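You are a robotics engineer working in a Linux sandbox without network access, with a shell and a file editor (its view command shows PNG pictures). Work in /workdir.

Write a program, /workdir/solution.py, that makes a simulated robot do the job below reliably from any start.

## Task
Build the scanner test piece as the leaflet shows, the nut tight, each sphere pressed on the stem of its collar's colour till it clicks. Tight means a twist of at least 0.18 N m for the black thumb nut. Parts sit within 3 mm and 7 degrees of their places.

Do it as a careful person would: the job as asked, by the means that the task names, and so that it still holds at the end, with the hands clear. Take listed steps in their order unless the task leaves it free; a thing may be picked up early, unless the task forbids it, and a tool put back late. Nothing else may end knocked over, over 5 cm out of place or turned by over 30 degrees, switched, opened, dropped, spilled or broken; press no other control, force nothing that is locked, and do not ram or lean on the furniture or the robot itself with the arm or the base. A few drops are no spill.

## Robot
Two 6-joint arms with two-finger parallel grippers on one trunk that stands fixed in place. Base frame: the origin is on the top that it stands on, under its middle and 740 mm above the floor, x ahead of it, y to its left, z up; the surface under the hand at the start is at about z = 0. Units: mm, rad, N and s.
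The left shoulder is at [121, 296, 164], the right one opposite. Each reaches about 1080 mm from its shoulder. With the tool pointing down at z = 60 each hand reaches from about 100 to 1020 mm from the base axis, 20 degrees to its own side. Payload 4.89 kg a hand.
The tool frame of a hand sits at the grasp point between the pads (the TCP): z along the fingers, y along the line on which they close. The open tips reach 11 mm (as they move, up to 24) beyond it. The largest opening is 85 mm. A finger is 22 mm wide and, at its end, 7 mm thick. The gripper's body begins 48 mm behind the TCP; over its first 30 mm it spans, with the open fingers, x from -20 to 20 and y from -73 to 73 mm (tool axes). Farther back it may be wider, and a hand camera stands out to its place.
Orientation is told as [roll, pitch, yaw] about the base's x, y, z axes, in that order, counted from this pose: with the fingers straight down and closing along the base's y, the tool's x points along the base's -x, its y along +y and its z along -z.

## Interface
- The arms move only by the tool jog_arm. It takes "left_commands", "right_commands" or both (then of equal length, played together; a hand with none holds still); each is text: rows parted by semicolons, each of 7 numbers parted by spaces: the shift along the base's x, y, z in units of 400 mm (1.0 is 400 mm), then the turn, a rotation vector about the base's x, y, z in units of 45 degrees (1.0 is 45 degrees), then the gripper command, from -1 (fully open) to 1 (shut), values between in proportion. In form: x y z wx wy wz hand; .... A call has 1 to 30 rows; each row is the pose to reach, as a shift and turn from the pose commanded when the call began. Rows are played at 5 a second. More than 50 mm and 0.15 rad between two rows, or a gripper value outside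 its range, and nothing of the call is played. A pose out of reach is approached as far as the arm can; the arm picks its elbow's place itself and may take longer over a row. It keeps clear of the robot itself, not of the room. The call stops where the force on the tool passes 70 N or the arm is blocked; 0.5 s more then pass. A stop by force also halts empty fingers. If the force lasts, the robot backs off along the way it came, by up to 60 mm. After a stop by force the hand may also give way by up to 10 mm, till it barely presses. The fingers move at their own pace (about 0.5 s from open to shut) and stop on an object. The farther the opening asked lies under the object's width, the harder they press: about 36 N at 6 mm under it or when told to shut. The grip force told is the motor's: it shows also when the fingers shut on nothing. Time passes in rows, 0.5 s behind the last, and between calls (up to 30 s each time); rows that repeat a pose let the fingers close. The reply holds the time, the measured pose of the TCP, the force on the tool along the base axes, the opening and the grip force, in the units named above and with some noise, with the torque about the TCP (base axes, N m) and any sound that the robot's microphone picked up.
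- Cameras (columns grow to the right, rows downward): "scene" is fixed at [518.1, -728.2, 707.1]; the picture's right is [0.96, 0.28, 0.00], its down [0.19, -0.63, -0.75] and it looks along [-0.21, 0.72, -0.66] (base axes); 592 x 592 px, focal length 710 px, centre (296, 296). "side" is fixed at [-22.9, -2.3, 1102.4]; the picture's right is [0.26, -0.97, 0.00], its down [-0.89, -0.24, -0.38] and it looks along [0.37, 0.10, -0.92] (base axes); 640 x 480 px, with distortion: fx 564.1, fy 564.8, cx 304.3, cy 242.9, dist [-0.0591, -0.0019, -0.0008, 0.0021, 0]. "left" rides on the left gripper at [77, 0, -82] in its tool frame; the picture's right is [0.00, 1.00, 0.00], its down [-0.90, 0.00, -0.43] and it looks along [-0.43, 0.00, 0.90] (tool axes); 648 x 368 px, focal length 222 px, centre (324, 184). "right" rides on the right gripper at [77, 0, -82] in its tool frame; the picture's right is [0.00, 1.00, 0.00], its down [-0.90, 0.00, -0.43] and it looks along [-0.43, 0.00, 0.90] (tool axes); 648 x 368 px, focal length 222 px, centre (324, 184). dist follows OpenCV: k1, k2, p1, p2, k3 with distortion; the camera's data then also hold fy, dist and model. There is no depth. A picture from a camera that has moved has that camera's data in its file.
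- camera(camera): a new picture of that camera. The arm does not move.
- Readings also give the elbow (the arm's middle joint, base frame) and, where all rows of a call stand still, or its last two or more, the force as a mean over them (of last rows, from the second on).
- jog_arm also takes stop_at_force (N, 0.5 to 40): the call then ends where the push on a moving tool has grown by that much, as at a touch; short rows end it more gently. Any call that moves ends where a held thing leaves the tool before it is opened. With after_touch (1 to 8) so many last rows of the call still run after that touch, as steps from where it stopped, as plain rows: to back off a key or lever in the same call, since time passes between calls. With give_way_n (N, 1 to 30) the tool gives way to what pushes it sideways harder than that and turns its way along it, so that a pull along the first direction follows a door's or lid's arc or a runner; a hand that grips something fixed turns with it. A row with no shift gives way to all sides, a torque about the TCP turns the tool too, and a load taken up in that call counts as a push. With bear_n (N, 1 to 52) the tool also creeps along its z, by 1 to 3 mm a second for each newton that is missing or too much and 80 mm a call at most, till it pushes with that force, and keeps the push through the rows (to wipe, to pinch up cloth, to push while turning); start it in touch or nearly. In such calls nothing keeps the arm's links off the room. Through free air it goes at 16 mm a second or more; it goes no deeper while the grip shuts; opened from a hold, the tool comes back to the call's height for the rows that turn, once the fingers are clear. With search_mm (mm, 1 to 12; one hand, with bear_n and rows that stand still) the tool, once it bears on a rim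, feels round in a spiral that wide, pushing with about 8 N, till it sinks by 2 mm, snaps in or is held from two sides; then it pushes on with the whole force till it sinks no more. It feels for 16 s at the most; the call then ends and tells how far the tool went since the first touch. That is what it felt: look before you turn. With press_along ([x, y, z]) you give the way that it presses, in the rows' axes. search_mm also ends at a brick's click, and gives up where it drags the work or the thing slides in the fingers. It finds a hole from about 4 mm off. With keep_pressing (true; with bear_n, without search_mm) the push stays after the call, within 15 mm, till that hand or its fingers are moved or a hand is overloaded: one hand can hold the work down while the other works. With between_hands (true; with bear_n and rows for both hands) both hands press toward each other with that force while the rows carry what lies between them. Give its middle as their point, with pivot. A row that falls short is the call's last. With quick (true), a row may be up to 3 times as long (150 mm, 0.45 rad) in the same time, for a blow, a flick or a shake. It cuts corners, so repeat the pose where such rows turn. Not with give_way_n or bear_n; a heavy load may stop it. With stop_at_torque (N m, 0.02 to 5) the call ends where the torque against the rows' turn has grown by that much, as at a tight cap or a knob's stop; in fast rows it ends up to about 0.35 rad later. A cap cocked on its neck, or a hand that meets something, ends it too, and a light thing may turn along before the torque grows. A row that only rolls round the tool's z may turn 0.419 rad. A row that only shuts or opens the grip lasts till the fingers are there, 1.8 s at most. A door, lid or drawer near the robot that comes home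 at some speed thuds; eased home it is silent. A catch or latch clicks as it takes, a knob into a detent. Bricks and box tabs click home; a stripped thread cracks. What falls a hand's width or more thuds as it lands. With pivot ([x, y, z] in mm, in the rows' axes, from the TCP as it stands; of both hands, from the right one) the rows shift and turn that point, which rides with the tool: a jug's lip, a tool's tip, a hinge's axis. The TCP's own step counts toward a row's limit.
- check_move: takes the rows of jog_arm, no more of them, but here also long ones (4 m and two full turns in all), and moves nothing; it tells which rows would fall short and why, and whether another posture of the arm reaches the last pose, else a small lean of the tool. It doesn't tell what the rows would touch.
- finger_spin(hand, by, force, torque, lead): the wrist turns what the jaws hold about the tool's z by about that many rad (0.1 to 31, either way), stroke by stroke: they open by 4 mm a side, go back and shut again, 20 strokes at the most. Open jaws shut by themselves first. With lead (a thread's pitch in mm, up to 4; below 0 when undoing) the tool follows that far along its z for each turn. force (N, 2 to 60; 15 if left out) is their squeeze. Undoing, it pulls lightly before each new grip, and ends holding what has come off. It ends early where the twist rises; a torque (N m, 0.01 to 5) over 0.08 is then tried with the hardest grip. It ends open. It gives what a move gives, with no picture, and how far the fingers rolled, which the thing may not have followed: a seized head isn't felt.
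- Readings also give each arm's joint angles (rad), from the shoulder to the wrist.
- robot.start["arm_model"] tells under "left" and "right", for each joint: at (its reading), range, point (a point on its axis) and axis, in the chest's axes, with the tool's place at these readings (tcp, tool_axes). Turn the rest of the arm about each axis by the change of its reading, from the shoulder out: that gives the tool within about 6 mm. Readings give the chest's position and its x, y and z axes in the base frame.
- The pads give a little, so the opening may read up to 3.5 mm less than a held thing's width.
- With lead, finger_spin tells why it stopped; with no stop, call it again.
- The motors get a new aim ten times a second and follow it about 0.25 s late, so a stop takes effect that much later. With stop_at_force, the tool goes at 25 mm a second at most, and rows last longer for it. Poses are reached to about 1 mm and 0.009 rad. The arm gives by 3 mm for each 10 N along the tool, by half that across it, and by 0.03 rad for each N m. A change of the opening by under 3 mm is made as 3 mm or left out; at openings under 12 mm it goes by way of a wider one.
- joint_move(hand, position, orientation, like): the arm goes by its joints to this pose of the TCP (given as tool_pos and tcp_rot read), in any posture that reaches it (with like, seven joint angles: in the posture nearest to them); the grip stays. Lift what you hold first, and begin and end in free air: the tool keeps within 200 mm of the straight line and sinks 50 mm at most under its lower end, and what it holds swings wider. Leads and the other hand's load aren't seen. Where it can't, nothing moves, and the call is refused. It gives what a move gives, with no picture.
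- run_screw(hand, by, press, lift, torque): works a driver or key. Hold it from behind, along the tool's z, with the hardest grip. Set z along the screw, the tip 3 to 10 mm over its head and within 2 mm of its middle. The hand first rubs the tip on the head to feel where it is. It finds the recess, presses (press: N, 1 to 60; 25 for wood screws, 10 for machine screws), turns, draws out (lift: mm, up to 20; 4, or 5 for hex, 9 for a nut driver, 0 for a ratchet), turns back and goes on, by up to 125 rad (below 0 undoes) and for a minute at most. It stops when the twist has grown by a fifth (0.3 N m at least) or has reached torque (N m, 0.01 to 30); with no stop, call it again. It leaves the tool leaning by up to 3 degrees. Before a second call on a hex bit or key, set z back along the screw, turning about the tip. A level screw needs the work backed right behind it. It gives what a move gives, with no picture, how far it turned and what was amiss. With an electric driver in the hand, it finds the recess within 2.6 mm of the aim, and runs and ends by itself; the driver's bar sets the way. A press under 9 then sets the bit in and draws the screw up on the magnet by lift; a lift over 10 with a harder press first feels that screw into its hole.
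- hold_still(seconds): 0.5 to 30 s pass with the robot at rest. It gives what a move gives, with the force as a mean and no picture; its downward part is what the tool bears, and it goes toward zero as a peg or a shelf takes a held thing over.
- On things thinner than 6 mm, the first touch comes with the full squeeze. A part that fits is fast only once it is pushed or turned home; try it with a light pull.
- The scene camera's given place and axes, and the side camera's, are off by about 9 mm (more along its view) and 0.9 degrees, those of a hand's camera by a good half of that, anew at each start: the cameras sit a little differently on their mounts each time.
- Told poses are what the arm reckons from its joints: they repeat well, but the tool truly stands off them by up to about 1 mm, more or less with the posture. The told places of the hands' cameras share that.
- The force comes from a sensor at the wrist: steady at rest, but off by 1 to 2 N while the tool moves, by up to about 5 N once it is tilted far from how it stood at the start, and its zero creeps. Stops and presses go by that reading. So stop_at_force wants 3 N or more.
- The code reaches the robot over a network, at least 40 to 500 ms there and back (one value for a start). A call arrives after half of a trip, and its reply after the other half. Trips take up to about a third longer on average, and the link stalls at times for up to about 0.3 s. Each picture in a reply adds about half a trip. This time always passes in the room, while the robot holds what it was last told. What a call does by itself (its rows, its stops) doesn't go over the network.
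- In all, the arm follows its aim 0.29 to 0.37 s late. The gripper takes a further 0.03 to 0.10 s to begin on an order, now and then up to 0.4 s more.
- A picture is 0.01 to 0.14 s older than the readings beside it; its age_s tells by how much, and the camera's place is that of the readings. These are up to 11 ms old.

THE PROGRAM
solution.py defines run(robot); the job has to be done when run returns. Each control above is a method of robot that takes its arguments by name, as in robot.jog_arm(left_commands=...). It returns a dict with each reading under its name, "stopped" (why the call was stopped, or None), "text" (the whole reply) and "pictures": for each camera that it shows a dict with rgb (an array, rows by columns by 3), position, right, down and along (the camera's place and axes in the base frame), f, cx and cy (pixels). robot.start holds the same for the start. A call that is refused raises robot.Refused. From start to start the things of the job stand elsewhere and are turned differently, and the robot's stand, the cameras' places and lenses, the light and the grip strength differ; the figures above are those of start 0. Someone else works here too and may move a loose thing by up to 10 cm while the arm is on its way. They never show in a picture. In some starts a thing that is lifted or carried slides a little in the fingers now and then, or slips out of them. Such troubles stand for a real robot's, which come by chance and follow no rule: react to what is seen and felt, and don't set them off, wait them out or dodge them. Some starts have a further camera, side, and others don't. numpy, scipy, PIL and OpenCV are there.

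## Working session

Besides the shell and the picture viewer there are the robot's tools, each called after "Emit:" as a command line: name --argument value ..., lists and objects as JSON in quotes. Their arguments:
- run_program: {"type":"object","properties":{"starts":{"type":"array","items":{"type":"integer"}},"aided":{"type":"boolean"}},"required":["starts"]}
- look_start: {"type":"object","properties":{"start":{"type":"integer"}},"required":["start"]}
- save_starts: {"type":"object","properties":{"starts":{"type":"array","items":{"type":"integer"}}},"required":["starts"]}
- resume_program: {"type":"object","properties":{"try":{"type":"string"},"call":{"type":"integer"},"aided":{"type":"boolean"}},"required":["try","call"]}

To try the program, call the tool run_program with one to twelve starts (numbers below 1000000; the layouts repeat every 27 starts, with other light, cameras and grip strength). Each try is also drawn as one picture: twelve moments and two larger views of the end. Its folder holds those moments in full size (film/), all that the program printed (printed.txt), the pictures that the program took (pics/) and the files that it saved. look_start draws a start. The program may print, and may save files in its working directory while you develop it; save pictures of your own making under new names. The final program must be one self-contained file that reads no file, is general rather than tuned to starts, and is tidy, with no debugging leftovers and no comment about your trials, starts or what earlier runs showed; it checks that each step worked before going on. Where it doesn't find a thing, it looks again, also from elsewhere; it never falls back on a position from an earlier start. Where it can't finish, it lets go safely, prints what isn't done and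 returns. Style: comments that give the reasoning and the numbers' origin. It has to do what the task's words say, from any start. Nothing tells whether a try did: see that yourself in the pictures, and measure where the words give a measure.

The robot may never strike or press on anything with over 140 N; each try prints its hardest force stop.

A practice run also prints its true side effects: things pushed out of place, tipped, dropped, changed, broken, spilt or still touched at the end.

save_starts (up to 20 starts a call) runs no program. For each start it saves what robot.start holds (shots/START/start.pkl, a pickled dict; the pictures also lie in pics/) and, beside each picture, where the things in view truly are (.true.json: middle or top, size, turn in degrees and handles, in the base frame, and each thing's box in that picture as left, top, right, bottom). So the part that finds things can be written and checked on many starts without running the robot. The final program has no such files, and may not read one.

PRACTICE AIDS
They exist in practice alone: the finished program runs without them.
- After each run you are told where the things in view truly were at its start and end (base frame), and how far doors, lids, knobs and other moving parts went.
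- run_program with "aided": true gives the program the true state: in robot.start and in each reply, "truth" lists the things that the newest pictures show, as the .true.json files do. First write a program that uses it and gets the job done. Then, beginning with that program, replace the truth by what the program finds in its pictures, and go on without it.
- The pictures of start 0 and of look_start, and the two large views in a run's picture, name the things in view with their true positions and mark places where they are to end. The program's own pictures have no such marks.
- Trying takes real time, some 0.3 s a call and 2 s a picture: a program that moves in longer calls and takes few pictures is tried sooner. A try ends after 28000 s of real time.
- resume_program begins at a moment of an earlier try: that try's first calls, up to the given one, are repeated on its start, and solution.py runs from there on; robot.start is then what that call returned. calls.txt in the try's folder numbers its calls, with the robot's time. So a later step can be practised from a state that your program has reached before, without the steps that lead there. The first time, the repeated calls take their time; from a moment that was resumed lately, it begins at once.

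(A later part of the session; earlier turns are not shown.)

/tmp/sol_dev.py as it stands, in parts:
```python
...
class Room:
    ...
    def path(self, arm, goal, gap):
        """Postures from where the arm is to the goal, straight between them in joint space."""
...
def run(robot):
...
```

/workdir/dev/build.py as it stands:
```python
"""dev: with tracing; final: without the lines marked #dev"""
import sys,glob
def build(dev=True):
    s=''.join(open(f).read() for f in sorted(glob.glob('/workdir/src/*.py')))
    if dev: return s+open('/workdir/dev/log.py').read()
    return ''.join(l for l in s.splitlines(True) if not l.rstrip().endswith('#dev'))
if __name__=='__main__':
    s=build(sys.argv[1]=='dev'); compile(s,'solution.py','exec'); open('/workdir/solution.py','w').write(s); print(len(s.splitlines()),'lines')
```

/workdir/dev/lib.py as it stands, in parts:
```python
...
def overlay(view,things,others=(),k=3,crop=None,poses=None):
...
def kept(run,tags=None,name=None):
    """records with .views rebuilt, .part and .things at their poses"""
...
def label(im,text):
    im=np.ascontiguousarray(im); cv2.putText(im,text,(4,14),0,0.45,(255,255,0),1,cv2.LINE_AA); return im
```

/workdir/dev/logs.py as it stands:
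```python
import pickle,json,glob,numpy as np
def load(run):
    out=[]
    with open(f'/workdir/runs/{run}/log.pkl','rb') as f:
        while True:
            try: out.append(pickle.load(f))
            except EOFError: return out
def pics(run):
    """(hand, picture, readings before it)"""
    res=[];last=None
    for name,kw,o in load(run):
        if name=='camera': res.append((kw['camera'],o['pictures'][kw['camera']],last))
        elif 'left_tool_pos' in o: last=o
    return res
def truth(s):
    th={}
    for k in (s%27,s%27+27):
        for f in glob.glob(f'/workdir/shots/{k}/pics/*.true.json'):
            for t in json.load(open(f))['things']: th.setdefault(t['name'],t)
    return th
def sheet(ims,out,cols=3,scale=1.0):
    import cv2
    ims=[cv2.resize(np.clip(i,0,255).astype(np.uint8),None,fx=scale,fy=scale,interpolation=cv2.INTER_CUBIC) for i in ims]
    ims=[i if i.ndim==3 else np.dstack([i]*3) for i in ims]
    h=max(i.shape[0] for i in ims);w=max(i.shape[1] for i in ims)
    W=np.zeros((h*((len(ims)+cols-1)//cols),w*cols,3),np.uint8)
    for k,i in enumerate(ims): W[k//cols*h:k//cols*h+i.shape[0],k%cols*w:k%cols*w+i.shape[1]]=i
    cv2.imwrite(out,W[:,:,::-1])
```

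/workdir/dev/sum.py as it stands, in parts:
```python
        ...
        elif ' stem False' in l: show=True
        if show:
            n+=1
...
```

Emit:
run_program --starts '[12,26,11,3,4,6,9,10,14,15,16,17]'

```text
start 12: the program ran to its end; ended at 986 s after 421 calls; force stops 0; side effects: none; picture: runs/017_start12/film.png
truly, at the start (base frame, mm): test piece base middle [359.0, -40.0, 35.0], turned -90.0 degrees; red stem middle [318.0, 108.0, 7.0], turned 121.0 degrees; yellow stem middle [449.0, 321.0, 44.0], turned -90.0 degrees; green stem middle [449.0, 159.0, 53.0], turned -90.0 degrees; blue stem middle [449.0, 267.0, 62.0], turned -90.0 degrees; large step plate middle [397.0, -236.0, 13.0], turned 164.0 degrees; medium step plate middle [258.0, -281.0, 13.0], turned 29.0 degrees; small step plate middle [475.0, -228.0, 13.0], turned 61.0 degrees; gauge cone middle [336.0, -389.0, 30.0], turned 45.0 degrees; red collar sphere middle [309.0, 204.0, 20.0], turned -26.0 degrees; yellow collar sphere middle [317.0, 280.0, 22.0], turned 117.0 degrees; green collar sphere middle [350.0, 140.0, 24.0], turned -106.0 degrees; blue collar sphere middle [282.0, 489.0, 18.0], turned 73.0 degrees; black thumb nut middle [329.0, -225.0, 17.0], turned 162.0 degrees; test piece leaflet middle [610.0, -29.0, 133.0], turned -90.0 degrees; sphere parts board middle [364.0, 240.0, 12.0], turned -90.0 degrees
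truly, at the end (base frame, mm): test piece base middle [358.0, -40.0, 35.0], turned -90.0 degrees; red stem middle [304.0, -145.0, 50.0], turned 90.0 degrees; yellow stem middle [303.0, 65.0, 59.0], turned -135.0 degrees; green stem middle [414.0, -145.0, 68.0], turned -121.0 degrees; blue stem middle [413.0, 65.0, 77.0], turned -119.0 degrees; large step plate middle [359.0, -5.0, 28.0], turned -180.0 degrees; medium step plate middle [358.0, -5.0, 38.0], turned 90.0 degrees; small step plate middle [358.0, -5.0, 48.0], turned 90.0 degrees; gauge cone middle [358.0, -88.0, 45.0], turned 105.0 degrees; red collar sphere middle [304.0, -145.0, 86.0], turned 114.0 degrees; yellow collar sphere middle [303.0, 65.0, 107.0], turned 41.0 degrees; green collar sphere middle [414.0, -145.0, 127.0], turned -43.0 degrees; blue collar sphere middle [413.0, 65.0, 148.0], turned 98.0 degrees; black thumb nut middle [358.0, -5.0, 61.0], turned 163.0 degrees; gauge parts board middle [360.0, -335.0, 4.0], turned -89.0 degrees; sphere parts board middle [364.0, 240.0, 12.0], turned -90.0 degrees
Once more: the red stem had to be pushed into the open.
Once more: the red stem had to be pushed into the open.
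Once more: no place to look from.
Once more: no place to look from.
Once more: no place to look from.
Once more: no place to look from.
Once more: no place to look from.
Once more: no place to look from.
Once more: no place to look from.
Once more: no place to look from.
Once more: no place to look from.
Once more: no place to look from.
Once more: no place to look from.
Once more: no place to look from.
Stopped: the piece could not be looked over.
The test piece is built.

start 26: the program ran to its end; ended at 1007 s after 443 calls; force stops 0; side effects: none; picture: runs/017_start26/film.png
truly, at the start (base frame, mm): test piece base middle [337.0, -5.0, 35.0], turned 3.0 degrees; red stem middle [196.0, 346.0, 8.0], turned 81.0 degrees; yellow stem middle [452.0, 369.0, 44.0], turned -94.0 degrees; green stem middle [442.0, 207.0, 53.0], turned -94.0 degrees; blue stem middle [449.0, 315.0, 62.0], turned -94.0 degrees; large step plate middle [234.0, -263.0, 13.0], turned -172.0 degrees; medium step plate middle [432.0, -245.0, 13.0], turned 2.0 degrees; small step plate middle [343.0, -191.0, 13.0], turned 2.0 degrees; gauge cone middle [426.0, -359.0, 30.0], turned -84.0 degrees; red collar sphere middle [458.0, 99.0, 12.0], turned -85.0 degrees; yellow collar sphere middle [300.0, 293.0, 22.0], turned 32.0 degrees; green collar sphere middle [485.0, 269.0, 24.0], turned -93.0 degrees; blue collar sphere middle [314.0, 207.0, 32.0], turned 179.0 degrees; black thumb nut middle [373.0, -341.0, 17.0], turned -82.0 degrees; test piece leaflet middle [619.0, -12.0, 133.0], turned -92.0 degrees; gauge parts board middle [359.0, -276.0, 4.0], turned -86.0 degrees
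truly, at the end (base frame, mm): test piece base middle [336.0, -5.0, 35.0], turned 3.0 degrees; red stem middle [443.0, -55.0, 50.0], turned -27.0 degrees; yellow stem middle [234.0, -66.0, 59.0], turned -166.0 degrees; green stem middle [438.0, 55.0, 68.0], turned -105.0 degrees; blue stem middle [228.0, 44.0, 77.0], turned -150.0 degrees; large step plate middle [301.0, -7.0, 28.0], turned -87.0 degrees; medium step plate middle [301.0, -7.0, 38.0], turned 3.0 degrees; small step plate middle [301.0, -7.0, 48.0], turned 3.0 degrees; gauge cone middle [384.0, -3.0, 45.0], turned -38.0 degrees; red collar sphere middle [443.0, -55.0, 86.0], turned -57.0 degrees; yellow collar sphere middle [234.0, -66.0, 107.0], turned 70.0 degrees; green collar sphere middle [438.0, 55.0, 127.0], turned 78.0 degrees; blue collar sphere middle [228.0, 44.0, 148.0], turned 152.0 degrees; black thumb nut middle [301.0, -7.0, 61.0], turned -62.0 degrees; sphere parts board middle [362.0, 293.0, 12.0], turned -94.0 degrees; gauge parts board middle [359.0, -276.0, 4.0], turned -86.0 degrees
Once more: the red stem cannot be set in as it is held.
Once more: the red sphere had to be pushed into the open.
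Once more: no place to look from.
Once more: no place to look from.
Once more: no place to look from.
Once more: no place to look from.
Once more: no place to look from.
Once more: no place to look from.
Once more: no place to look from.
Once more: no place to look from.
Once more: no place to look from.
Once more: no place to look from.
Once more: no place to look from.
Once more: no place to look from.
Stopped: the piece could not be looked over.
The test piece is built.

start 11: the program ran to its end; ended at 880 s after 389 calls; force stops 0; side effects: none; picture: runs/017_start11/film.png
truly, at the start (base frame, mm): test piece base middle [220.0, -42.0, 35.0], turned 7.0 degrees; red stem middle [328.0, 156.0, 35.0], turned 49.0 degrees; yellow stem middle [389.0, 318.0, 44.0], turned -86.0 degrees; green stem middle [399.0, 156.0, 53.0], turned -86.0 degrees; blue stem middle [392.0, 264.0, 62.0], turned -86.0 degrees; large step plate middle [412.0, -366.0, 13.0], turned 147.0 degrees; medium step plate middle [280.0, -405.0, 13.0], turned 72.0 degrees; small step plate middle [429.0, -259.0, 10.0], turned 29.0 degrees; gauge cone middle [217.0, -426.0, 30.0], turned 6.0 degrees; red collar sphere middle [264.0, 324.0, 20.0], turned 117.0 degrees; yellow collar sphere middle [332.0, 326.0, 22.0], turned -135.0 degrees; green collar sphere middle [189.0, 328.0, 24.0], turned 152.0 degrees; blue collar sphere middle [272.0, 94.0, 20.0], turned -169.0 degrees; black thumb nut middle [304.0, -242.0, 17.0], turned 167.0 degrees; test piece leaflet middle [570.0, -25.0, 133.0], turned -90.0 degrees; sphere parts board middle [309.0, 232.0, 12.0], turned -86.0 degrees
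truly, at the end (base frame, mm): test piece base middle [219.0, -43.0, 35.0], turned 7.0 degrees; red stem middle [330.0, -84.0, 50.0], turned 27.0 degrees; yellow stem middle [122.0, -110.0, 59.0], turned -155.0 degrees; green stem middle [317.0, 25.0, 68.0], turned -109.0 degrees; blue stem middle [108.0, -1.0, 77.0], turned -139.0 degrees; large step plate middle [184.0, -47.0, 28.0], turned -173.0 degrees; medium step plate middle [185.0, -47.0, 38.0], turned 7.0 degrees; small step plate middle [184.0, -47.0, 48.0], turned 97.0 degrees; gauge cone middle [267.0, -37.0, 45.0], turned -77.0 degrees; red collar sphere middle [330.0, -84.0, 86.0], turned 69.0 degrees; yellow collar sphere middle [122.0, -110.0, 107.0], turned 35.0 degrees; green collar sphere middle [317.0, 25.0, 127.0], turned 79.0 degrees; blue collar sphere middle [108.0, -1.0, 148.0], turned 119.0 degrees; black thumb nut middle [185.0, -47.0, 61.0], turned 177.0 degrees; gauge parts board middle [296.0, -306.0, 4.0], turned -80.0 degrees; sphere parts board middle [309.0, 232.0, 12.0], turned -86.0 degrees
Once more: no place to look from.
Once more: no place to look from.
Once more: no place to look from.
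Once more: no place to look from.
Once more: no place to look from.
Once more: no place to look from.
Once more: no place to look from.
Once more: no place to look from.
Once more: no place to look from.
Once more: no place to look from.
Once more: no place to look from.
Once more: no place to look from.
Stopped: the piece could not be looked over.
The test piece is built.

start 3: the program ran to its end; ended at 1087 s after 480 calls; force stops 0; side effects: none; picture: runs/017_start3/film.png
truly, at the start (base frame, mm): test piece base middle [252.0, 30.0, 35.0], turned -25.0 degrees; red stem middle [227.0, 207.0, 35.0], turned -51.0 degrees; yellow stem middle [349.0, 371.0, 44.0], turned -90.0 degrees; green stem middle [349.0, 209.0, 53.0], turned -90.0 degrees; blue stem middle [349.0, 317.0, 62.0], turned -90.0 degrees; large step plate middle [255.0, -343.0, 13.0], turned -10.0 degrees; medium step plate middle [263.0, -232.0, 13.0], turned -112.0 degrees; small step plate middle [364.0, -360.0, 11.0], turned 61.0 degrees; gauge cone middle [181.0, -338.0, 30.0], turned 168.0 degrees; red collar sphere middle [147.0, 225.0, 20.0], turned 85.0 degrees; yellow collar sphere middle [517.0, 334.0, 14.0], turned -35.0 degrees; green collar sphere middle [280.0, 385.0, 24.0], turned -98.0 degrees; blue collar sphere middle [191.0, 536.0, 18.0], turned -4.0 degrees; black thumb nut middle [184.0, -150.0, 17.0], turned -134.0 degrees; test piece leaflet middle [526.0, -2.0, 133.0], turned -91.0 degrees; sphere parts board middle [264.0, 290.0, 12.0], turned -90.0 degrees
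truly, at the end (base frame, mm): test piece base middle [251.0, 29.0, 35.0], turned -24.0 degrees; red stem middle [324.0, -64.0, 50.0], turned -76.0 degrees; yellow stem middle [132.0, 23.0, 59.0], turned 5.0 degrees; green stem middle [369.0, 36.0, 68.0], turned 36.0 degrees; blue stem middle [178.0, 123.0, 77.0], turned -144.0 degrees; large step plate middle [219.0, 44.0, 28.0], turned 66.0 degrees; medium step plate middle [219.0, 44.0, 38.0], turned -24.0 degrees; small step plate middle [219.0, 44.0, 48.0], turned 156.0 degrees; gauge cone middle [295.0, 10.0, 45.0], turned -142.0 degrees; red collar sphere middle [324.0, -64.0, 86.0], turned 48.0 degrees; yellow collar sphere middle [132.0, 23.0, 107.0], turned 172.0 degrees; green collar sphere middle [369.0, 36.0, 127.0], turned 78.0 degrees; blue collar sphere middle [178.0, 123.0, 148.0], turned -48.0 degrees; black thumb nut middle [219.0, 44.0, 61.0], turned -141.0 degrees; sphere parts board middle [264.0, 290.0, 12.0], turned -90.0 degrees; gauge parts board middle [235.0, -246.0, 4.0], turned -87.0 degrees
Once more: the yellow stem did not go on.
Once more: the green stem could not be made out in the fingers.
Once more: no place to look from.
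Once more: no place to look from.
Once more: no place to look from.
Once more: no place to look from.
Once more: no place to look from.
Once more: no place to look from.
Once more: no place to look from.
Once more: no place to look from.
Once more: no place to look from.
Once more: no place to look from.
Once more: no place to look from.
Once more: no place to look from.
Stopped: the piece could not be looked over.
The test piece is built.

start 4: the program ran to its end; ended at 777 s after 327 calls; force stops 0; side effects: none; picture: runs/017_start4/film.png
truly, at the start (base frame, mm): test piece base middle [310.0, 94.0, 35.0], turned -28.0 degrees; red stem middle [290.0, 434.0, 35.0], turned 121.0 degrees; yellow stem middle [430.0, 488.0, 44.0], turned -86.0 degrees; green stem middle [440.0, 326.0, 53.0], turned -86.0 degrees; blue stem middle [433.0, 434.0, 62.0], turned -86.0 degrees; large step plate middle [293.0, -265.0, 13.0], turned -154.0 degrees; medium step plate middle [369.0, -274.0, 13.0], turned 15.0 degrees; small step plate middle [497.0, -218.0, 10.0], turned 160.0 degrees; gauge cone middle [353.0, -186.0, 30.0], turned -7.0 degrees; red collar sphere middle [418.0, 217.0, 12.0], turned -155.0 degrees; yellow collar sphere middle [474.0, 430.0, 22.0], turned -99.0 degrees; green collar sphere middle [401.0, 304.0, 24.0], turned 84.0 degrees; blue collar sphere middle [349.0, 474.0, 32.0], turned 100.0 degrees; black thumb nut middle [454.0, -293.0, 17.0], turned -78.0 degrees; sphere parts board middle [350.0, 402.0, 12.0], turned -86.0 degrees; test piece leaflet middle [615.0, 146.0, 133.0], turned -90.0 degrees
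truly, at the end (base frame, mm): test piece base middle [309.0, 93.0, 35.0], turned -28.0 degrees; red stem middle [376.0, -4.0, 50.0], turned 48.0 degrees; yellow stem middle [191.0, 94.0, 59.0], turned -159.0 degrees; green stem middle [428.0, 93.0, 68.0], turned -114.0 degrees; blue stem middle [243.0, 191.0, 77.0], turned -129.0 degrees; large step plate middle [279.0, 110.0, 28.0], turned -118.0 degrees; medium step plate middle [278.0, 110.0, 38.0], turned 62.0 degrees; small step plate middle [278.0, 110.0, 48.0], turned -118.0 degrees; gauge cone middle [352.0, 71.0, 45.0], turned 24.0 degrees; red collar sphere middle [376.0, -4.0, 86.0], turned -178.0 degrees; yellow collar sphere middle [191.0, 94.0, 107.0], turned 31.0 degrees; green collar sphere middle [428.0, 93.0, 127.0], turned 167.0 degrees; blue collar sphere middle [243.0, 191.0, 148.0], turned 103.0 degrees; black thumb nut middle [278.0, 110.0, 61.0], turned -44.0 degrees; sphere parts board middle [350.0, 402.0, 12.0], turned -86.0 degrees; gauge parts board middle [355.0, -208.0, 4.0], turned -84.0 degrees
Once more: no place to look from.
The test piece is built.

start 6: the program ran to its end; ended at 973 s after 431 calls; force stops 0; side effects: none; picture: runs/017_start6/film.png
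truly, at the start (base frame, mm): test piece base middle [335.0, 109.0, 35.0], turned -112.0 degrees; red stem middle [434.0, 389.0, 35.0], turned -51.0 degrees; yellow stem middle [453.0, 474.0, 44.0], turned -94.0 degrees; green stem middle [441.0, 312.0, 53.0], turned -94.0 degrees; blue stem middle [449.0, 420.0, 62.0], turned -94.0 degrees; large step plate middle [466.0, -287.0, 12.0], turned -16.0 degrees; medium step plate middle [259.0, -161.0, 13.0], turned 82.0 degrees; small step plate middle [399.0, -102.0, 13.0], turned 115.0 degrees; gauge cone middle [349.0, -212.0, 30.0], turned 38.0 degrees; red collar sphere middle [329.0, 500.0, 20.0], turned -56.0 degrees; yellow collar sphere middle [276.0, 487.0, 22.0], turned 143.0 degrees; green collar sphere middle [400.0, 370.0, 24.0], turned -29.0 degrees; blue collar sphere middle [285.0, 338.0, 32.0], turned -109.0 degrees; black thumb nut middle [331.0, -121.0, 17.0], turned -138.0 degrees; test piece leaflet middle [628.0, 76.0, 133.0], turned -88.0 degrees; sphere parts board middle [362.0, 399.0, 12.0], turned -94.0 degrees
truly, at the end (base frame, mm): test piece base middle [335.0, 109.0, 35.0], turned -112.0 degrees; red stem middle [244.0, 33.0, 50.0], turned -140.0 degrees; yellow stem middle [324.0, 227.0, 59.0], turned -129.0 degrees; green stem middle [346.0, -9.0, 68.0], turned -146.0 degrees; blue stem middle [426.0, 185.0, 77.0], turned -129.0 degrees; large step plate middle [348.0, 141.0, 28.0], turned 67.0 degrees; medium step plate middle [348.0, 141.0, 38.0], turned 68.0 degrees; small step plate middle [348.0, 141.0, 48.0], turned 158.0 degrees; gauge cone middle [316.0, 65.0, 45.0], turned 76.0 degrees; red collar sphere middle [244.0, 33.0, 86.0], turned -153.0 degrees; yellow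 collar sphere middle [324.0, 227.0, 107.0], turned 74.0 degrees; green collar sphere middle [346.0, -9.0, 127.0], turned 156.0 degrees; blue collar sphere middle [426.0, 185.0, 148.0], turned -161.0 degrees; black thumb nut middle [348.0, 141.0, 61.0], turned -142.0 degrees; sphere parts board middle [362.0, 399.0, 12.0], turned -94.0 degrees; gauge parts board middle [364.0, -170.0, 4.0], turned -90.0 degrees
Once more: the red stem could not be made out in the fingers.
Once more: no place to look from.
Once more: no place to look from.
Once more: no place to look from.
Once more: no place to look from.
Once more: no place to look from.
Once more: no place to look from.
Once more: no place to look from.
Once more: no place to look from.
Once more: no place to look from.
Once more: no place to look from.
Once more: no place to look from.
Once more: no place to look from.
Stopped: the piece could not be looked over.
The test piece is built.

start 9: the program ran to its end; ended at 932 s after 403 calls; force stops 0; side effects: none; picture: runs/017_start9/film.png
truly, at the start (base frame, mm): test piece base middle [270.0, 84.0, 35.0], turned 164.0 degrees; red stem middle [306.0, 428.0, 35.0], turned -119.0 degrees; yellow stem middle [399.0, 421.0, 44.0], turned -90.0 degrees; green stem middle [399.0, 259.0, 53.0], turned -90.0 degrees; blue stem middle [399.0, 367.0, 62.0], turned -90.0 degrees; large step plate middle [352.0, -297.0, 13.0], turned -109.0 degrees; medium step plate middle [193.0, -304.0, 13.0], turned 13.0 degrees; small step plate middle [375.0, -137.0, 13.0], turned -134.0 degrees; gauge cone middle [196.0, -215.0, 30.0], turned -59.0 degrees; red collar sphere middle [535.0, 301.0, 12.0], turned 80.0 degrees; yellow collar sphere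 middle [383.0, 477.0, 14.0], turned 26.0 degrees; green collar sphere middle [347.0, 371.0, 24.0], turned -160.0 degrees; blue collar sphere middle [279.0, 271.0, 32.0], turned 8.0 degrees; black thumb nut middle [277.0, -345.0, 17.0], turned -135.0 degrees; test piece leaflet middle [569.0, 23.0, 133.0], turned -92.0 degrees; sphere parts board middle [314.0, 340.0, 12.0], turned -90.0 degrees
truly, at the end (base frame, mm): test piece base middle [269.0, 84.0, 35.0], turned 163.0 degrees; red stem middle [184.0, 166.0, 50.0], turned 164.0 degrees; yellow stem middle [386.0, 107.0, 59.0], turned -137.0 degrees; green stem middle [153.0, 61.0, 68.0], turned -136.0 degrees; blue stem middle [354.0, 1.0, 77.0], turned -136.0 degrees; large step plate middle [303.0, 74.0, 28.0], turned -16.0 degrees; medium step plate middle [303.0, 74.0, 38.0], turned 74.0 degrees; small step plate middle [303.0, 74.0, 48.0], turned -106.0 degrees; gauge cone middle [223.0, 97.0, 45.0], turned -15.0 degrees; red collar sphere middle [184.0, 166.0, 86.0], turned -142.0 degrees; yellow collar sphere middle [386.0, 107.0, 107.0], turned 75.0 degrees; green collar sphere middle [153.0, 61.0, 127.0], turned 60.0 degrees; blue collar sphere middle [354.0, 1.0, 148.0], turned 36.0 degrees; black thumb nut middle [303.0, 74.0, 61.0], turned -3.0 degrees; sphere parts board middle [314.0, 340.0, 12.0], turned -90.0 degrees; gauge parts board middle [307.0, -255.0, 4.0], turned -86.0 degrees
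Once more: no place to look from.
Once more: no place to look from.
Once more: no place to look from.
Once more: no place to look from.
Once more: no place to look from.
Once more: no place to look from.
Once more: no place to look from.
Once more: no place to look from.
Once more: no place to look from.
Once more: no place to look from.
Once more: no place to look from.
Once more: no place to look from.
Stopped: the piece could not be looked over.
The test piece is built.

start 10: the program ran to its end; ended at 922 s after 413 calls; force stops 0; side effects: none; picture: runs/017_start10/film.png
truly, at the start (base frame, mm): test piece base middle [303.0, 6.0, 35.0], turned -155.0 degrees; red stem middle [254.0, 165.0, 35.0], turned -107.0 degrees; yellow stem middle [439.0, 356.0, 44.0], turned -90.0 degrees; green stem middle [439.0, 194.0, 53.0], turned -90.0 degrees; blue stem middle [439.0, 302.0, 62.0], turned -90.0 degrees; large step plate middle [468.0, -329.0, 13.0], turned -165.0 degrees; medium step plate middle [273.0, -299.0, 13.0], turned -80.0 degrees; small step plate middle [453.0, -193.0, 13.0], turned 46.0 degrees; gauge cone middle [231.0, -386.0, 30.0], turned -166.0 degrees; red collar sphere middle [233.0, 378.0, 20.0], turned -150.0 degrees; yellow collar sphere middle [413.0, 298.0, 22.0], turned -31.0 degrees; green collar sphere middle [500.0, 361.0, 16.0], turned -96.0 degrees; blue collar sphere middle [251.0, 263.0, 32.0], turned -35.0 degrees; black thumb nut middle [351.0, -310.0, 17.0], turned -111.0 degrees; test piece leaflet middle [616.0, 87.0, 133.0], turned -90.0 degrees; gauge parts board middle [356.0, -296.0, 4.0], turned -95.0 degrees
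truly, at the end (base frame, mm): test piece base middle [303.0, 6.0, 35.0], turned -155.0 degrees; red stem middle [184.0, 12.0, 50.0], turned -127.0 degrees; yellow stem middle [375.0, 100.0, 59.0], turned -125.0 degrees; green stem middle [230.0, -88.0, 68.0], turned -140.0 degrees; blue stem middle [421.0, 0.0, 77.0], turned -125.0 degrees; large step plate middle [335.0, 20.0, 28.0], turned -66.0 degrees; medium step plate middle [335.0, 21.0, 38.0], turned -66.0 degrees; small step plate middle [335.0, 21.0, 48.0], turned 114.0 degrees; gauge cone middle [259.0, -14.0, 45.0], turned -96.0 degrees; red collar sphere middle [184.0, 12.0, 86.0], turned 55.0 degrees; yellow collar sphere middle [375.0, 100.0, 107.0], turned 63.0 degrees; green collar sphere middle [230.0, -88.0, 127.0], turned 35.0 degrees; blue collar sphere middle [421.0, 0.0, 148.0], turned 5.0 degrees; black thumb nut middle [334.0, 21.0, 61.0], turned -81.0 degrees; gauge parts board middle [356.0, -296.0, 4.0], turned -95.0 degrees; sphere parts board middle [354.0, 275.0, 12.0], turned -90.0 degrees
Once more: no place to look from.
Once more: no place to look from.
Once more: no place to look from.
Once more: no place to look from.
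Once more: no place to look from.
Once more: no place to look from.
Once more: no place to look from.
Once more: no place to look from.
Once more: no place to look from.
Once more: no place to look from.
Once more: no place to look from.
Once more: no place to look from.
Stopped: the piece could not be looked over.
The test piece is built.

start 14: the program ran to its end; ended at 889 s after 395 calls; force stops 0; side effects: none; picture: runs/017_start14/film.png
truly, at the start (base frame, mm): test piece base middle [365.0, -84.0, 35.0], turned 90.0 degrees; red stem middle [368.0, 200.0, 35.0], turned 174.0 degrees; yellow stem middle [402.0, 279.0, 44.0], turned -89.0 degrees; green stem middle [405.0, 117.0, 53.0], turned -89.0 degrees; blue stem middle [403.0, 225.0, 62.0], turned -89.0 degrees; large step plate middle [379.0, -489.0, 12.0], turned 21.0 degrees; medium step plate middle [211.0, -329.0, 13.0], turned -129.0 degrees; small step plate middle [319.0, -289.0, 13.0], turned 45.0 degrees; gauge cone middle [422.0, -394.0, 30.0], turned 17.0 degrees; red collar sphere middle [210.0, 144.0, 20.0], turned -132.0 degrees; yellow collar sphere middle [274.0, 171.0, 22.0], turned 85.0 degrees; green collar sphere middle [268.0, 215.0, 24.0], turned -160.0 degrees; blue collar sphere middle [220.0, 308.0, 32.0], turned 140.0 degrees; black thumb nut middle [315.0, -420.0, 17.0], turned -119.0 degrees; test piece leaflet middle [569.0, -119.0, 133.0], turned -91.0 degrees; sphere parts board middle [318.0, 197.0, 12.0], turned -89.0 degrees
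truly, at the end (base frame, mm): test piece base middle [364.0, -84.0, 35.0], turned 89.0 degrees; red stem middle [421.0, 20.0, 50.0], turned 158.0 degrees; yellow stem middle [418.0, -190.0, 59.0], turned -134.0 degrees; green stem middle [311.0, 21.0, 68.0], turned -105.0 degrees; blue stem middle [308.0, -189.0, 77.0], turned -135.0 degrees; large step plate middle [364.0, -119.0, 28.0], turned 89.0 degrees; medium step plate middle [364.0, -119.0, 38.0], turned 179.0 degrees; small step plate middle [364.0, -119.0, 48.0], turned 89.0 degrees; gauge cone middle [365.0, -36.0, 45.0], turned 76.0 degrees; red collar sphere middle [421.0, 20.0, 86.0], turned 84.0 degrees; yellow collar sphere middle [418.0, -190.0, 107.0], turned 132.0 degrees; green collar sphere middle [311.0, 21.0, 127.0], turned 170.0 degrees; blue collar sphere middle [308.0, -189.0, 148.0], turned 169.0 degrees; black thumb nut middle [364.0, -119.0, 61.0], turned -86.0 degrees; gauge parts board middle [309.0, -364.0, 4.0], turned -95.0 degrees; sphere parts board middle [318.0, 197.0, 12.0], turned -89.0 degrees
Once more: the fingers missed the red stem.
Once more: no place to look from.
Once more: no place to look from.
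Once more: no place to look from.
Once more: no place to look from.
Once more: no place to look from.
Once more: no place to look from.
Once more: no place to look from.
Once more: no place to look from.
Once more: no place to look from.
Once more: no place to look from.
Once more: no place to look from.
Once more: no place to look from.
Stopped: the piece could not be looked over.
The test piece is built.

start 15: the program ran to its end; ended at 1022 s after 425 calls; force stops 0; side effects: none; picture: runs/017_start15/film.png
truly, at the start (base frame, mm): test piece base middle [349.0, -80.0, 35.0], turned -94.0 degrees; red stem middle [462.0, 110.0, 35.0], turned -177.0 degrees; yellow stem middle [451.0, 290.0, 44.0], turned -97.0 degrees; green stem middle [430.0, 130.0, 53.0], turned -97.0 degrees; blue stem middle [444.0, 237.0, 62.0], turned -97.0 degrees; large step plate middle [468.0, -421.0, 13.0], turned -66.0 degrees; medium step plate middle [424.0, -278.0, 13.0], turned 51.0 degrees; small step plate middle [236.0, -327.0, 13.0], turned 49.0 degrees; gauge cone middle [361.0, -497.0, 27.0], turned -138.0 degrees; red collar sphere middle [396.0, 174.0, 20.0], turned 166.0 degrees; yellow collar sphere middle [428.0, 314.0, 22.0], turned 127.0 degrees; green collar sphere middle [366.0, 241.0, 25.0], turned 82.0 degrees; blue collar sphere middle [302.0, 206.0, 32.0], turned -63.0 degrees; black thumb nut middle [308.0, -263.0, 17.0], turned 53.0 degrees; test piece leaflet middle [626.0, -120.0, 133.0], turned -90.0 degrees; sphere parts board middle [356.0, 221.0, 12.0], turned -97.0 degrees
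truly, at the end (base frame, mm): test piece base middle [348.0, -80.0, 35.0], turned -94.0 degrees; red stem middle [285.0, -181.0, 50.0], turned 149.0 degrees; yellow stem middle [301.0, 29.0, 59.0], turned -146.0 degrees; green stem middle [395.0, -188.0, 68.0], turned -119.0 degrees; blue stem middle [411.0, 21.0, 77.0], turned -117.0 degrees; large step plate middle [351.0, -45.0, 28.0], turned -4.0 degrees; medium step plate middle [351.0, -45.0, 38.0], turned 86.0 degrees; small step plate middle [351.0, -45.0, 48.0], turned -4.0 degrees; gauge cone middle [345.0, -127.0, 45.0], turned -65.0 degrees; red collar sphere middle [285.0, -181.0, 86.0], turned 45.0 degrees; yellow collar sphere middle [301.0, 29.0, 107.0], turned 27.0 degrees; green collar sphere middle [395.0, -188.0, 127.0], turned 67.0 degrees; blue collar sphere middle [411.0, 21.0, 148.0], turned -22.0 degrees; black thumb nut middle [351.0, -45.0, 61.0], turned 11.0 degrees; gauge parts board middle [364.0, -370.0, 4.0], turned -90.0 degrees; sphere parts board middle [356.0, 221.0, 12.0], turned -97.0 degrees
Once more: the fingers missed the thumb nut.
Once more: the fingers missed the red stem.
Once more: no place to look from.
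Once more: no place to look from.
Once more: no place to look from.
Once more: no place to look from.
Once more: no place to look from.
Once more: no place to look from.
Once more: no place to look from.
Once more: no place to look from.
Once more: no place to look from.
Once more: no place to look from.
Once more: no place to look from.
Once more: no place to look from.
Stopped: the piece could not be looked over.
The test piece is built.

start 16: the program ran to its end; ended at 881 s after 403 calls; force stops 0; side effects: none; picture: runs/017_start16/film.png
truly, at the start (base frame, mm): test piece base middle [234.0, -27.0, 35.0], turned -3.0 degrees; red stem middle [430.0, 234.0, 35.0], turned -155.0 degrees; yellow stem middle [399.0, 371.0, 44.0], turned -90.0 degrees; green stem middle [399.0, 209.0, 53.0], turned -90.0 degrees; blue stem middle [399.0, 317.0, 62.0], turned -90.0 degrees; large step plate middle [251.0, -234.0, 13.0], turned 156.0 degrees; medium step plate middle [193.0, -380.0, 11.0], turned -18.0 degrees; small step plate middle [354.0, -304.0, 13.0], turned 139.0 degrees; gauge cone middle [450.0, -375.0, 27.0], turned 18.0 degrees; red collar sphere middle [523.0, 434.0, 12.0], turned -72.0 degrees; yellow collar sphere middle [292.0, 193.0, 22.0], turned 171.0 degrees; green collar sphere middle [352.0, 242.0, 24.0], turned -144.0 degrees; blue collar sphere middle [227.0, 387.0, 32.0], turned 6.0 degrees; black thumb nut middle [218.0, -154.0, 17.0], turned 126.0 degrees; test piece leaflet middle [571.0, 31.0, 133.0], turned -92.0 degrees; gauge parts board middle [313.0, -264.0, 4.0], turned -92.0 degrees
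truly, at the end (base frame, mm): test piece base middle [233.0, -28.0, 35.0], turned -3.0 degrees; red stem middle [335.0, -88.0, 50.0], turned 157.0 degrees; yellow stem middle [126.0, -79.0, 59.0], turned -168.0 degrees; green stem middle [341.0, 22.0, 68.0], turned -123.0 degrees; blue stem middle [131.0, 31.0, 77.0], turned -153.0 degrees; large step plate middle [198.0, -26.0, 28.0], turned 178.0 degrees; medium step plate middle [198.0, -26.0, 38.0], turned -92.0 degrees; small step plate middle [198.0, -26.0, 48.0], turned 177.0 degrees; gauge cone middle [281.0, -30.0, 45.0], turned 74.0 degrees; red collar sphere middle [335.0, -88.0, 86.0], turned -132.0 degrees; yellow collar sphere middle [126.0, -79.0, 107.0], turned 47.0 degrees; green collar sphere middle [341.0, 22.0, 127.0], turned 64.0 degrees; blue collar sphere middle [131.0, 31.0, 148.0], turned -176.0 degrees; black thumb nut middle [198.0, -26.0, 61.0], turned 112.0 degrees; sphere parts board middle [314.0, 290.0, 12.0], turned -90.0 degrees; gauge parts board middle [313.0, -264.0, 4.0], turned -92.0 degrees
Once more: no place to look from.
Once more: no place to look from.
Once more: no place to look from.
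Once more: no place to look from.
Once more: no place to look from.
Once more: no place to look from.
Once more: no place to look from.
Once more: no place to look from.
Once more: no place to look from.
Once more: no place to look from.
Once more: no place to look from.
Once more: no place to look from.
Stopped: the piece could not be looked over.
The test piece is built.

start 17: the program ran to its end; ended at 852 s after 341 calls; force stops 0; side effects: none; picture: runs/017_start17/film.png
truly, at the start (base frame, mm): test piece base middle [329.0, -35.0, 35.0], turned 18.0 degrees; red stem middle [377.0, 346.0, 35.0], turned 32.0 degrees; yellow stem middle [449.0, 321.0, 44.0], turned -90.0 degrees; green stem middle [449.0, 159.0, 53.0], turned -90.0 degrees; blue stem middle [449.0, 267.0, 62.0], turned -90.0 degrees; large step plate middle [437.0, -360.0, 13.0], turned 82.0 degrees; medium step plate middle [373.0, -257.0, 13.0], turned -101.0 degrees; small step plate middle [240.0, -217.0, 10.0], turned -117.0 degrees; gauge cone middle [267.0, -366.0, 30.0], turned 30.0 degrees; red collar sphere middle [237.0, 286.0, 20.0], turned -90.0 degrees; yellow collar sphere middle [314.0, 269.0, 22.0], turned 131.0 degrees; green collar sphere middle [257.0, 171.0, 24.0], turned 19.0 degrees; blue collar sphere middle [331.0, 135.0, 32.0], turned -178.0 degrees; black thumb nut middle [429.0, -445.0, 17.0], turned -109.0 degrees; test piece leaflet middle [627.0, -58.0, 133.0], turned -89.0 degrees; sphere parts board middle [364.0, 240.0, 12.0], turned -90.0 degrees
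truly, at the end (base frame, mm): test piece base middle [328.0, -36.0, 35.0], turned 18.0 degrees; red stem middle [445.0, -55.0, 50.0], turned -17.0 degrees; yellow stem middle [245.0, -121.0, 59.0], turned -147.0 degrees; green stem middle [411.0, 49.0, 68.0], turned -101.0 degrees; blue stem middle [211.0, -16.0, 77.0], turned -142.0 degrees; large step plate middle [295.0, -46.0, 28.0], turned 108.0 degrees; medium step plate middle [295.0, -46.0, 38.0], turned -72.0 degrees; small step plate middle [295.0, -46.0, 48.0], turned -72.0 degrees; gauge cone middle [374.0, -21.0, 45.0], turned 153.0 degrees; red collar sphere middle [445.0, -55.0, 86.0], turned -132.0 degrees; yellow collar sphere middle [245.0, -121.0, 107.0], turned 46.0 degrees; green collar sphere middle [411.0, 49.0, 127.0], turned 152.0 degrees; blue collar sphere middle [211.0, -16.0, 148.0], turned -175.0 degrees; black thumb nut middle [295.0, -47.0, 61.0], turned -72.0 degrees; gauge parts board middle [362.0, -346.0, 4.0], turned -90.0 degrees; sphere parts board middle [364.0, 240.0, 12.0], turned -90.0 degrees
Once more: no place to look from.
Once more: no place to look from.
Once more: no place to look from.
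The test piece is built.
```

```bash
cd /workdir && grep -E " set \D* ?" runs/017_start16/trace.txt | head -0; tail -8 runs/017_start16/trace.txt | cut -c1-140; tail -22 runs/017_start4/trace.txt | cut -c1-120; sed -i "s/        if show:/        if 'no place to look' in l: show=False\n        if show:/" dev/sum.py; python3 dev/sum.py 017 | cut -c1-150
```

```text
395 864s set medium step plate 3 0.3 [0.08 0.18 0.19] 1.3
396 868s TROUBLE no place to look from
398 871s base_in [1 7] [-0.05 -0.13 -0.06] [0.   0.   0.04] 0.02
400 874s base_in [3 4 5 6 8] [-0.24 -0.26 -0.14] [-0.   -0.01 -0.11] 0.15
402 876s base_in [0 1 2 3 4 5 6 7 8] [0.28 0.41 0.09] [0.   0.02 0.05] 0.1
402 876s set large step plate 3 0.69 [-0.56 -0.43  0.58] 1.24
402 876s set medium step plate 3 0.29 [-0.05  0.32  0.17] 1.6
403 880s TROUBLE no place to look from
315 751s base_in [0 1 2 3 4 5 6 7 8] [0.26 0.36 0.21] [-0.   -0.01 -0.01] 0.13
317 755s base_in [0 1 2 3 4 5 6 7 8] [ 0.08 -0.08  0.11] [-0.01  0.01 -0.1 ] 0.07
319 759s base_in [0 1 2 3 4 5 6 7 8] [0.14 0.3  0.15] [-0.    0.01 -0.01] 0.07
319 759s set large step plate 3 0.77 [ 0.13 -0.12  0.68] 1.41
319 759s set medium step plate 3 0.42 [-0.36  0.3   0.4 ] 0.94
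320 763s TROUBLE no place to look from
322 766s base_in [1 2 3 4 5 6 7 8] [-0.65  0.09 -0.28] [-0.01  0.03 -0.02] 0.12
324 770s base_in [0 1 2 3 4 6 7] [ 0.39 -0.28  0.03] [-0.   -0.    0.15] 0.07
326 772s base_in [0 1 2 3 4 5 6 7 8] [ 0.12  0.06 -0.05] [ 0.   -0.01 -0.11] 0.08
326 772s set large step plate 3 0.72 [0.32 0.23 0.62] 1.98
326 772s set medium step plate 3 0.48 [ 0.17 -0.1   1.36] 1.08
326 772s set small step plate 3 0.49 [-0.39  0.31  0.06] 1.16
326 772s set thumb nut 3 0.38 [0.11 0.13 0.5 ] 0.68
326 772s set cone 3 0.75 [-0.04  0.13 -0.51] 1.07
326 772s set red stem 3 0.73 [-0.44  0.    0.17] 0.8
326 772s set yellow stem 3 0.75 [-0.6  -0.27  0.28] 1.98
326 772s set green stem 3 0.64 [-0.06 -0.28  0.05] 0.13
326 772s set blue stem 3 0.66 [-0.13 -0.08 -0.21] 0.62
326 772s set red sphere 3 0.51 [-0.25  0.1   0.09] 0.99
326 772s set yellow sphere 3 0.54 [-0.41  0.21  0.1 ] 0.63
326 772s set green sphere 3 0.48 [-0.24 -0.05  0.33] 0.96
326 772s set blue sphere 3 0.56 [-0.03  0.26  0.19] 1.33
== 017_start10
   38 59s recognise blue sphere [0.1] False
   38 59s recognise blue sphere [0.1] False
   41 93s recognise blue sphere [] False
   43 98s recognise blue sphere [] False
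   45 103s recognise blue sphere [] False
   160 449s lower 7 [-0.03 -1.1   9.22] [-0.7  0.1 -0.3] cone
   162 453s lower 9 [-0.33 -0.8  -0.68] [-0.7  0.2  0.8] cone
   267 641s hold yellow sphere left True inf False
   268 646s hold yellow sphere right True 11.04 pitch 75 across 7.0 depth 3.5 open 37 lean 29
   278 669s stem False 0.76 [ 0.15 -0.13 -0.08]
   301 714s stem False 0.49 [ 0.45 -0.3  -0.  ]
== 017_start11
   295 702s stem False 0.57 [ 0.55 -0.4  -0.01]
== 017_start12
   145 436s hold red stem left True inf False
   146 441s hold red stem right True inf False
   146 441s hold red stem left False inf False
   146 441s hold red stem right False inf False
   147 444s hold red stem left False inf False
   148 447s hold red stem right False inf False
   149 450s push red stem left 0.64 [-73.   0.   0.] [[  0.     0.    -1.  ]
   153 464s shoved red stem [-68.58   0.18   0.01] [-0.6 -0.5 -0.8]
   156 468s TROUBLE the red stem had to be pushed into the open
   160 474s inspect red stem 0.67 [262.7  99.6   7.1] tilt 90.5 [ 9.55 -8.63 -0.54]
   160 474s hold red stem left True inf False
   161 479s hold red stem right True inf False
   161 479s hold red stem left False inf False
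   161 479s hold red stem right False inf False
   ... 7 more
== 017_start14
   152 440s TROUBLE the fingers missed the red stem
== 017_start15
   38 69s recognise blue sphere [0.11] False
   38 69s recognise blue sphere [0.11] False
   41 104s recognise blue sphere [] False
   43 109s recognise blue sphere [] False
   115 247s TROUBLE the fingers missed the thumb nut
   119 253s inspect thumb nut 0.05 [ 304.2 -255.5   21.3] tilt 74.3 [-3.69  7.69  4.88]
   154 473s pregrasp cone 0.75 [ 0.09  0.57 -1.76] 1.18
   166 495s lower 7 [-0.63  0.16  2.27] [ 0.4  0.5 -0.7] cone
   182 526s TROUBLE the fingers missed the red stem
   223 609s inspect green stem 0.63 [432.2 126.3  53.7] tilt 6.5 [ 2.46 -3.46  0.15]
   311 784s in hand green sphere 0.51 [-0.35  0.04 -2.76] [-0.35 -0.63  0.66]
   311 784s stem False 0.5 [ 0.34 -0.33  0.03]
== 017_start16
   60 124s hold medium step plate right True 7.64 pitch -45 across -5.0 depth 5.0 open 58 lean 33
   96 185s set small step plate 2 0.45 [-0.52  0.27  1.21] 2.63
   128 386s set thumb nut 2 0.46 [-0.04 -0.62 -0.31] 1.95
   266 619s stem False 0.59 [ 0.04 -0.03 -0.02]
== 017_start17
   340 846s set small step plate 2 0.62 [0.75 0.09 0.2 ] 1.54
== 017_start26
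   38 60s recognise blue sphere [0.23] False
   134 408s pregrasp cone 0.74 [ 0.08 -0.04 -1.55] 0.34
   153 441s hold red stem left True inf False
   154 444s hold red stem right True inf False
   154 444s hold red stem left False 11.66 pitch 120 across 7.0 depth 3.5 open 29 lean 29
   161 458s TROUBLE the red stem cannot be set in as it is held
   163 465s hold red stem right True 12.1 pitch -75 across 0.0 depth 3.5 open 29 lean 17
   165 474s aside red stem [ 360.9 -199.8   16. ] tilt 91.7 [0.93 0.25 0.21]
   173 490s hold red stem right True 11.72 pitch -75 across 0.0 depth 3.5 open 29 lean 15
   251 631s hold red sphere left True inf False
   252 636s hold red sphere right True inf False
   252 636s hold red sphere left False inf False
   252 636s hold red sphere right False inf False
   253 640s hold red sphere left False inf False
   ... 8 more
== 017_start3
   38 60s recognise blue sphere [0.19 0.19] False
   43 99s inspect blue sphere 0.67 [191.9 536.7  18.5] tilt 64.8 [ 1.14  0.05 -5.92]
   147 442s lower 7 [-0.39 -0.79  0.11] [-0.3 -0.1  0.7] cone
   191 518s lower 7 [ 1.47 -0.71  5.88] [ 1.  -0.7  1.7] yellow stem
   193 521s lower 9 [ 1.57 -0.81  5.88] [ 0.3 -0.5  1.4] yellow stem
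   195 539s search [0.97 1.29 4.68] [-1.8 -5.2  7.6]
   200 545s lower 7 [1.07 0.99 4.78] [-0.7 -2.1  0.3] yellow stem
   202 547s lower 9 [1.17 1.19 4.78] [-0.1 -1.   1.2] yellow stem
   204 550s TROUBLE the yellow stem did not go on
   208 567s aside yellow stem [ 319.8 -259.8   48.9] tilt 3.6 [-0.06  0.18  4.97]
   217 584s inspect yellow stem 0.65 [ 318.5 -257.9   44.2] tilt 0.6 [-1.38  1.87 -4.75]
   247 636s TROUBLE the green stem could not be made out in the fingers
   251 652s aside green stem [ 300.3 -240.1   68.7] tilt 3.9 [ 0.3  -0.2  15.69]
   260 669s inspect green stem 0.62 [ 299.5 -238.3   53.6] tilt 0.2 [ -0.77   1.81 -15.01]
   ... 7 more
== 017_start4
   56 125s lower 7 [-0.05 -0.   26.61] [-0.2  0.3  0.2] large step plate
   58 131s lower 9 [ 0.15 -0.    0.31] [-0.2  0.4  1.8] large step plate
   135 415s pregrasp cone 0.75 [-0.18  0.92  1.29] 3.17
   263 658s stem False 0.6 [ 0.18 -0.45  0.03]
== 017_start6
   56 122s lower 7 [ 0.01 -0.1  27.23] [0.3 0.4 0.8] large step plate
   58 125s lower 9 [ 0.01 -0.   26.63] [ 0.4  0.4 -0.4] large step plate
   60 134s STOPPED stopped in row 2 (right hand): it sank and bears again, or is held from two sides; the commanded pose is now the measured one
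   60 134s search [-0.39 -0.2   0.43] [0.2 1.  0.6]
   83 170s lower 7 [-0.09  0.14 17.5 ] [ 0.9 -0.1 -0.3] medium step plate
   85 175s lower 9 [0.01 0.04 0.6 ] [1.2 0.4 2.1] medium step plate
   142 420s set thumb nut 2 0.34 [0.43 0.63 0.23] 1.14
   176 486s TROUBLE the red stem could not be made out in the fingers
   179 498s aside red stem [ 360.1 -160.3   46.5] tilt 0.3 [ 0.19 -0.29 11.78]
   187 515s inspect red stem 0.53 [ 359.7 -163.4   35.3] tilt 1.6 [ -0.44  -3.14 -11.27]
   274 674s stem False 0.62 [ 0.02  0.1  -0.06]
== 017_start9
   38 63s recognise blue sphere [0.15] False
   38 63s recognise blue sphere [0.15] False
   41 97s recognise blue sphere [] False
   43 101s recognise blue sphere [] False
   111 228s pregrasp thumb nut 0.61 [ 0.01  0.11 -1.5 ] 1.25
   142 436s pregrasp cone 0.72 [-0.2   0.88  1.24] 2.56
   269 681s stem False 0.7 [-0.03  0.05  0.11]grep: warning: stray \ before D
```

```bash
cd /workdir && grep -E "stem" runs/017_start3/trace.txt | grep -E "hold|hand|shows|aside" | cut -c1-130; grep -E "red stem" runs/017_start6/trace.txt | grep -E "hold|hand|shows" | cut -c1-130;  grep -h -B4 "missed" runs/017_start1[45]/trace.txt | cut -c1-130; cat > /tmp/a.py <<'E'
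import sys; sys.path.insert(0,'/workdir/dev')
from lib import *
R=kept('017_start3',['hand'],'yellow stem')[:1]+kept('017_start3',['hand'],'green stem')[:1]+kept('017_start6',['hand'],'red stem')[:1]+kept('015_start3',['hand'],'red stem')[:1]
R+=kept('017_start14',['shows'],'red stem')[:1]+kept('017_start15',['shows'],'red stem')[:1]+kept('017_start15',['shows'],'nut')[:1]+kept('017_start15',['hand'],'green sph')[:1]
sheet([label(overlay(r.views[0],[r.part],k=2,crop=150),f'{r.run[-7:]} {r.n} {r.tag}') for r in R],'/workdir/v/a.png',cols=4,scale=1)
E
python3 /tmp/a.py
```

```text
156 460s hold red stem left True 1.68 pitch -0 across 0.0 depth 10.0 open 29 lean 1
160 467s shows red stem 0.47 [-0.14  0.04 -0.12]
164 474s in hand red stem 0.36 [-0.01  0.15  0.22] [-0.01 -0.69  0.  ]
176 492s hold yellow stem left True 1.75 pitch -0 across 0.0 depth 14.0 open 29 lean 1
180 499s shows yellow stem 0.5 [-0.21  0.05 -0.17]
185 510s in hand yellow stem 0.34 [ 0.74  0.22 -0.25] [-0.19  4.07  0.01]
206 557s hold yellow stem right True 1.83 pitch -0 across 0.0 depth 14.0 open 29 lean 3
208 567s aside yellow stem [ 319.8 -259.8   48.9] tilt 3.6 [-0.06  0.18  4.97]
217 584s hold yellow stem right True 1.64 pitch -0 across 0.0 depth 14.0 open 29 lean 1
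221 590s shows yellow stem 0.59 [-0.06 -0.01 -0.21]
225 598s in hand yellow stem 0.4 [-0.1  -0.03  0.05] [ 0.09 -0.41  0.  ]
237 621s hold green stem left True 1.52 pitch -0 across 0.0 depth 14.0 open 29 lean 1
241 628s shows green stem 0.35 [-0.06  0.01 -0.14]
245 634s in hand green stem 0.29 [1.66 0.13 0.78] [-0.08  3.76  0.01]
247 636s in hand green stem 0.24 [ 0.43  0.11 -0.09] [-0.15  1.33  0.01]
249 643s hold green stem right True 1.78 pitch -0 across 0.0 depth 14.0 open 29 lean 4
251 652s aside green stem [ 300.3 -240.1   68.7] tilt 3.9 [ 0.3  -0.2  15.69]
260 669s hold green stem right True 1.6 pitch -0 across 0.0 depth 14.0 open 29 lean 0
264 675s shows green stem 0.52 [-0.06  0.21 -0.05]
268 682s in hand green stem 0.37 [ 0.25 -0.09 -0.25] [-0.05  0.91  0.  ]
284 710s hold blue stem left True 1.59 pitch -0 across 0.0 depth 14.0 open 29 lean 0
288 717s shows blue stem 0.51 [-0.05  0.23 -0.15]
292 724s in hand blue stem 0.53 [ 0.36  0.18 -0.34] [ 0.01  0.19 -0.  ]
167 467s hold red stem left True 1.79 pitch -0 across 0.0 depth 10.0 open 29 lean 1
171 474s shows red stem 0.6 [-0.03 -0.12 -0.15]
176 486s in hand red stem 0.11 [ 1.14 -0.03  0.77] [-0.    0.69 -0.  ]
177 490s hold red stem right True 2.0 pitch -0 across 0.0 depth 10.0 open 29 lean 0
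187 515s hold red stem right True 1.67 pitch -0 across 0.0 depth 10.0 open 29 lean 2
191 521s shows red stem 0.51 [ 0.07  0.05 -0.06]
195 528s in hand red stem 0.34 [0.24 0.06 0.44] [-0.08 -0.84 -0.  ]
145 429s hold red stem left True 1.65 pitch -0 across 0.0 depth 10.0 open 29 lean 1
147 432s pregrasp red stem 0.29 [-0.05 -0.02  0.03] 0.14
149 435s shows red stem 0.0 [-0.   -0.01  0.01]
149 435s shut 29.1 [ 0.49 -0.04  0.38] [-0.6 -0.3 -0. ]
152 440s TROUBLE the fingers missed the red stem
--
108 234s hold thumb nut right True 1.74 pitch -0 across 0.0 depth 10.0 open 42 lean 2
110 238s pregrasp thumb nut 0.58 [-0.14  0.09 -0.37] 0.84
112 242s shows thumb nut 0.0 [-0. -0. -0.]
112 242s shut 41.4 [-0.01  0.08  0.18] [-0.2  0.1  0.7]
115 247s TROUBLE the fingers missed the thumb nut
--
175 513s hold red stem left True 1.66 pitch -0 across 0.0 depth 10.0 open 29 lean 0
177 517s pregrasp red stem 0.29 [-0.03  0.06  0.02] 0.42
179 521s shows red stem 0.15 [0.26 0.24 0.12]
179 521s shut 29.2 [0.38 0.1  0.23] [-0.2  0.3  0.1]
182 526s TROUBLE the fingers missed the red stem
```

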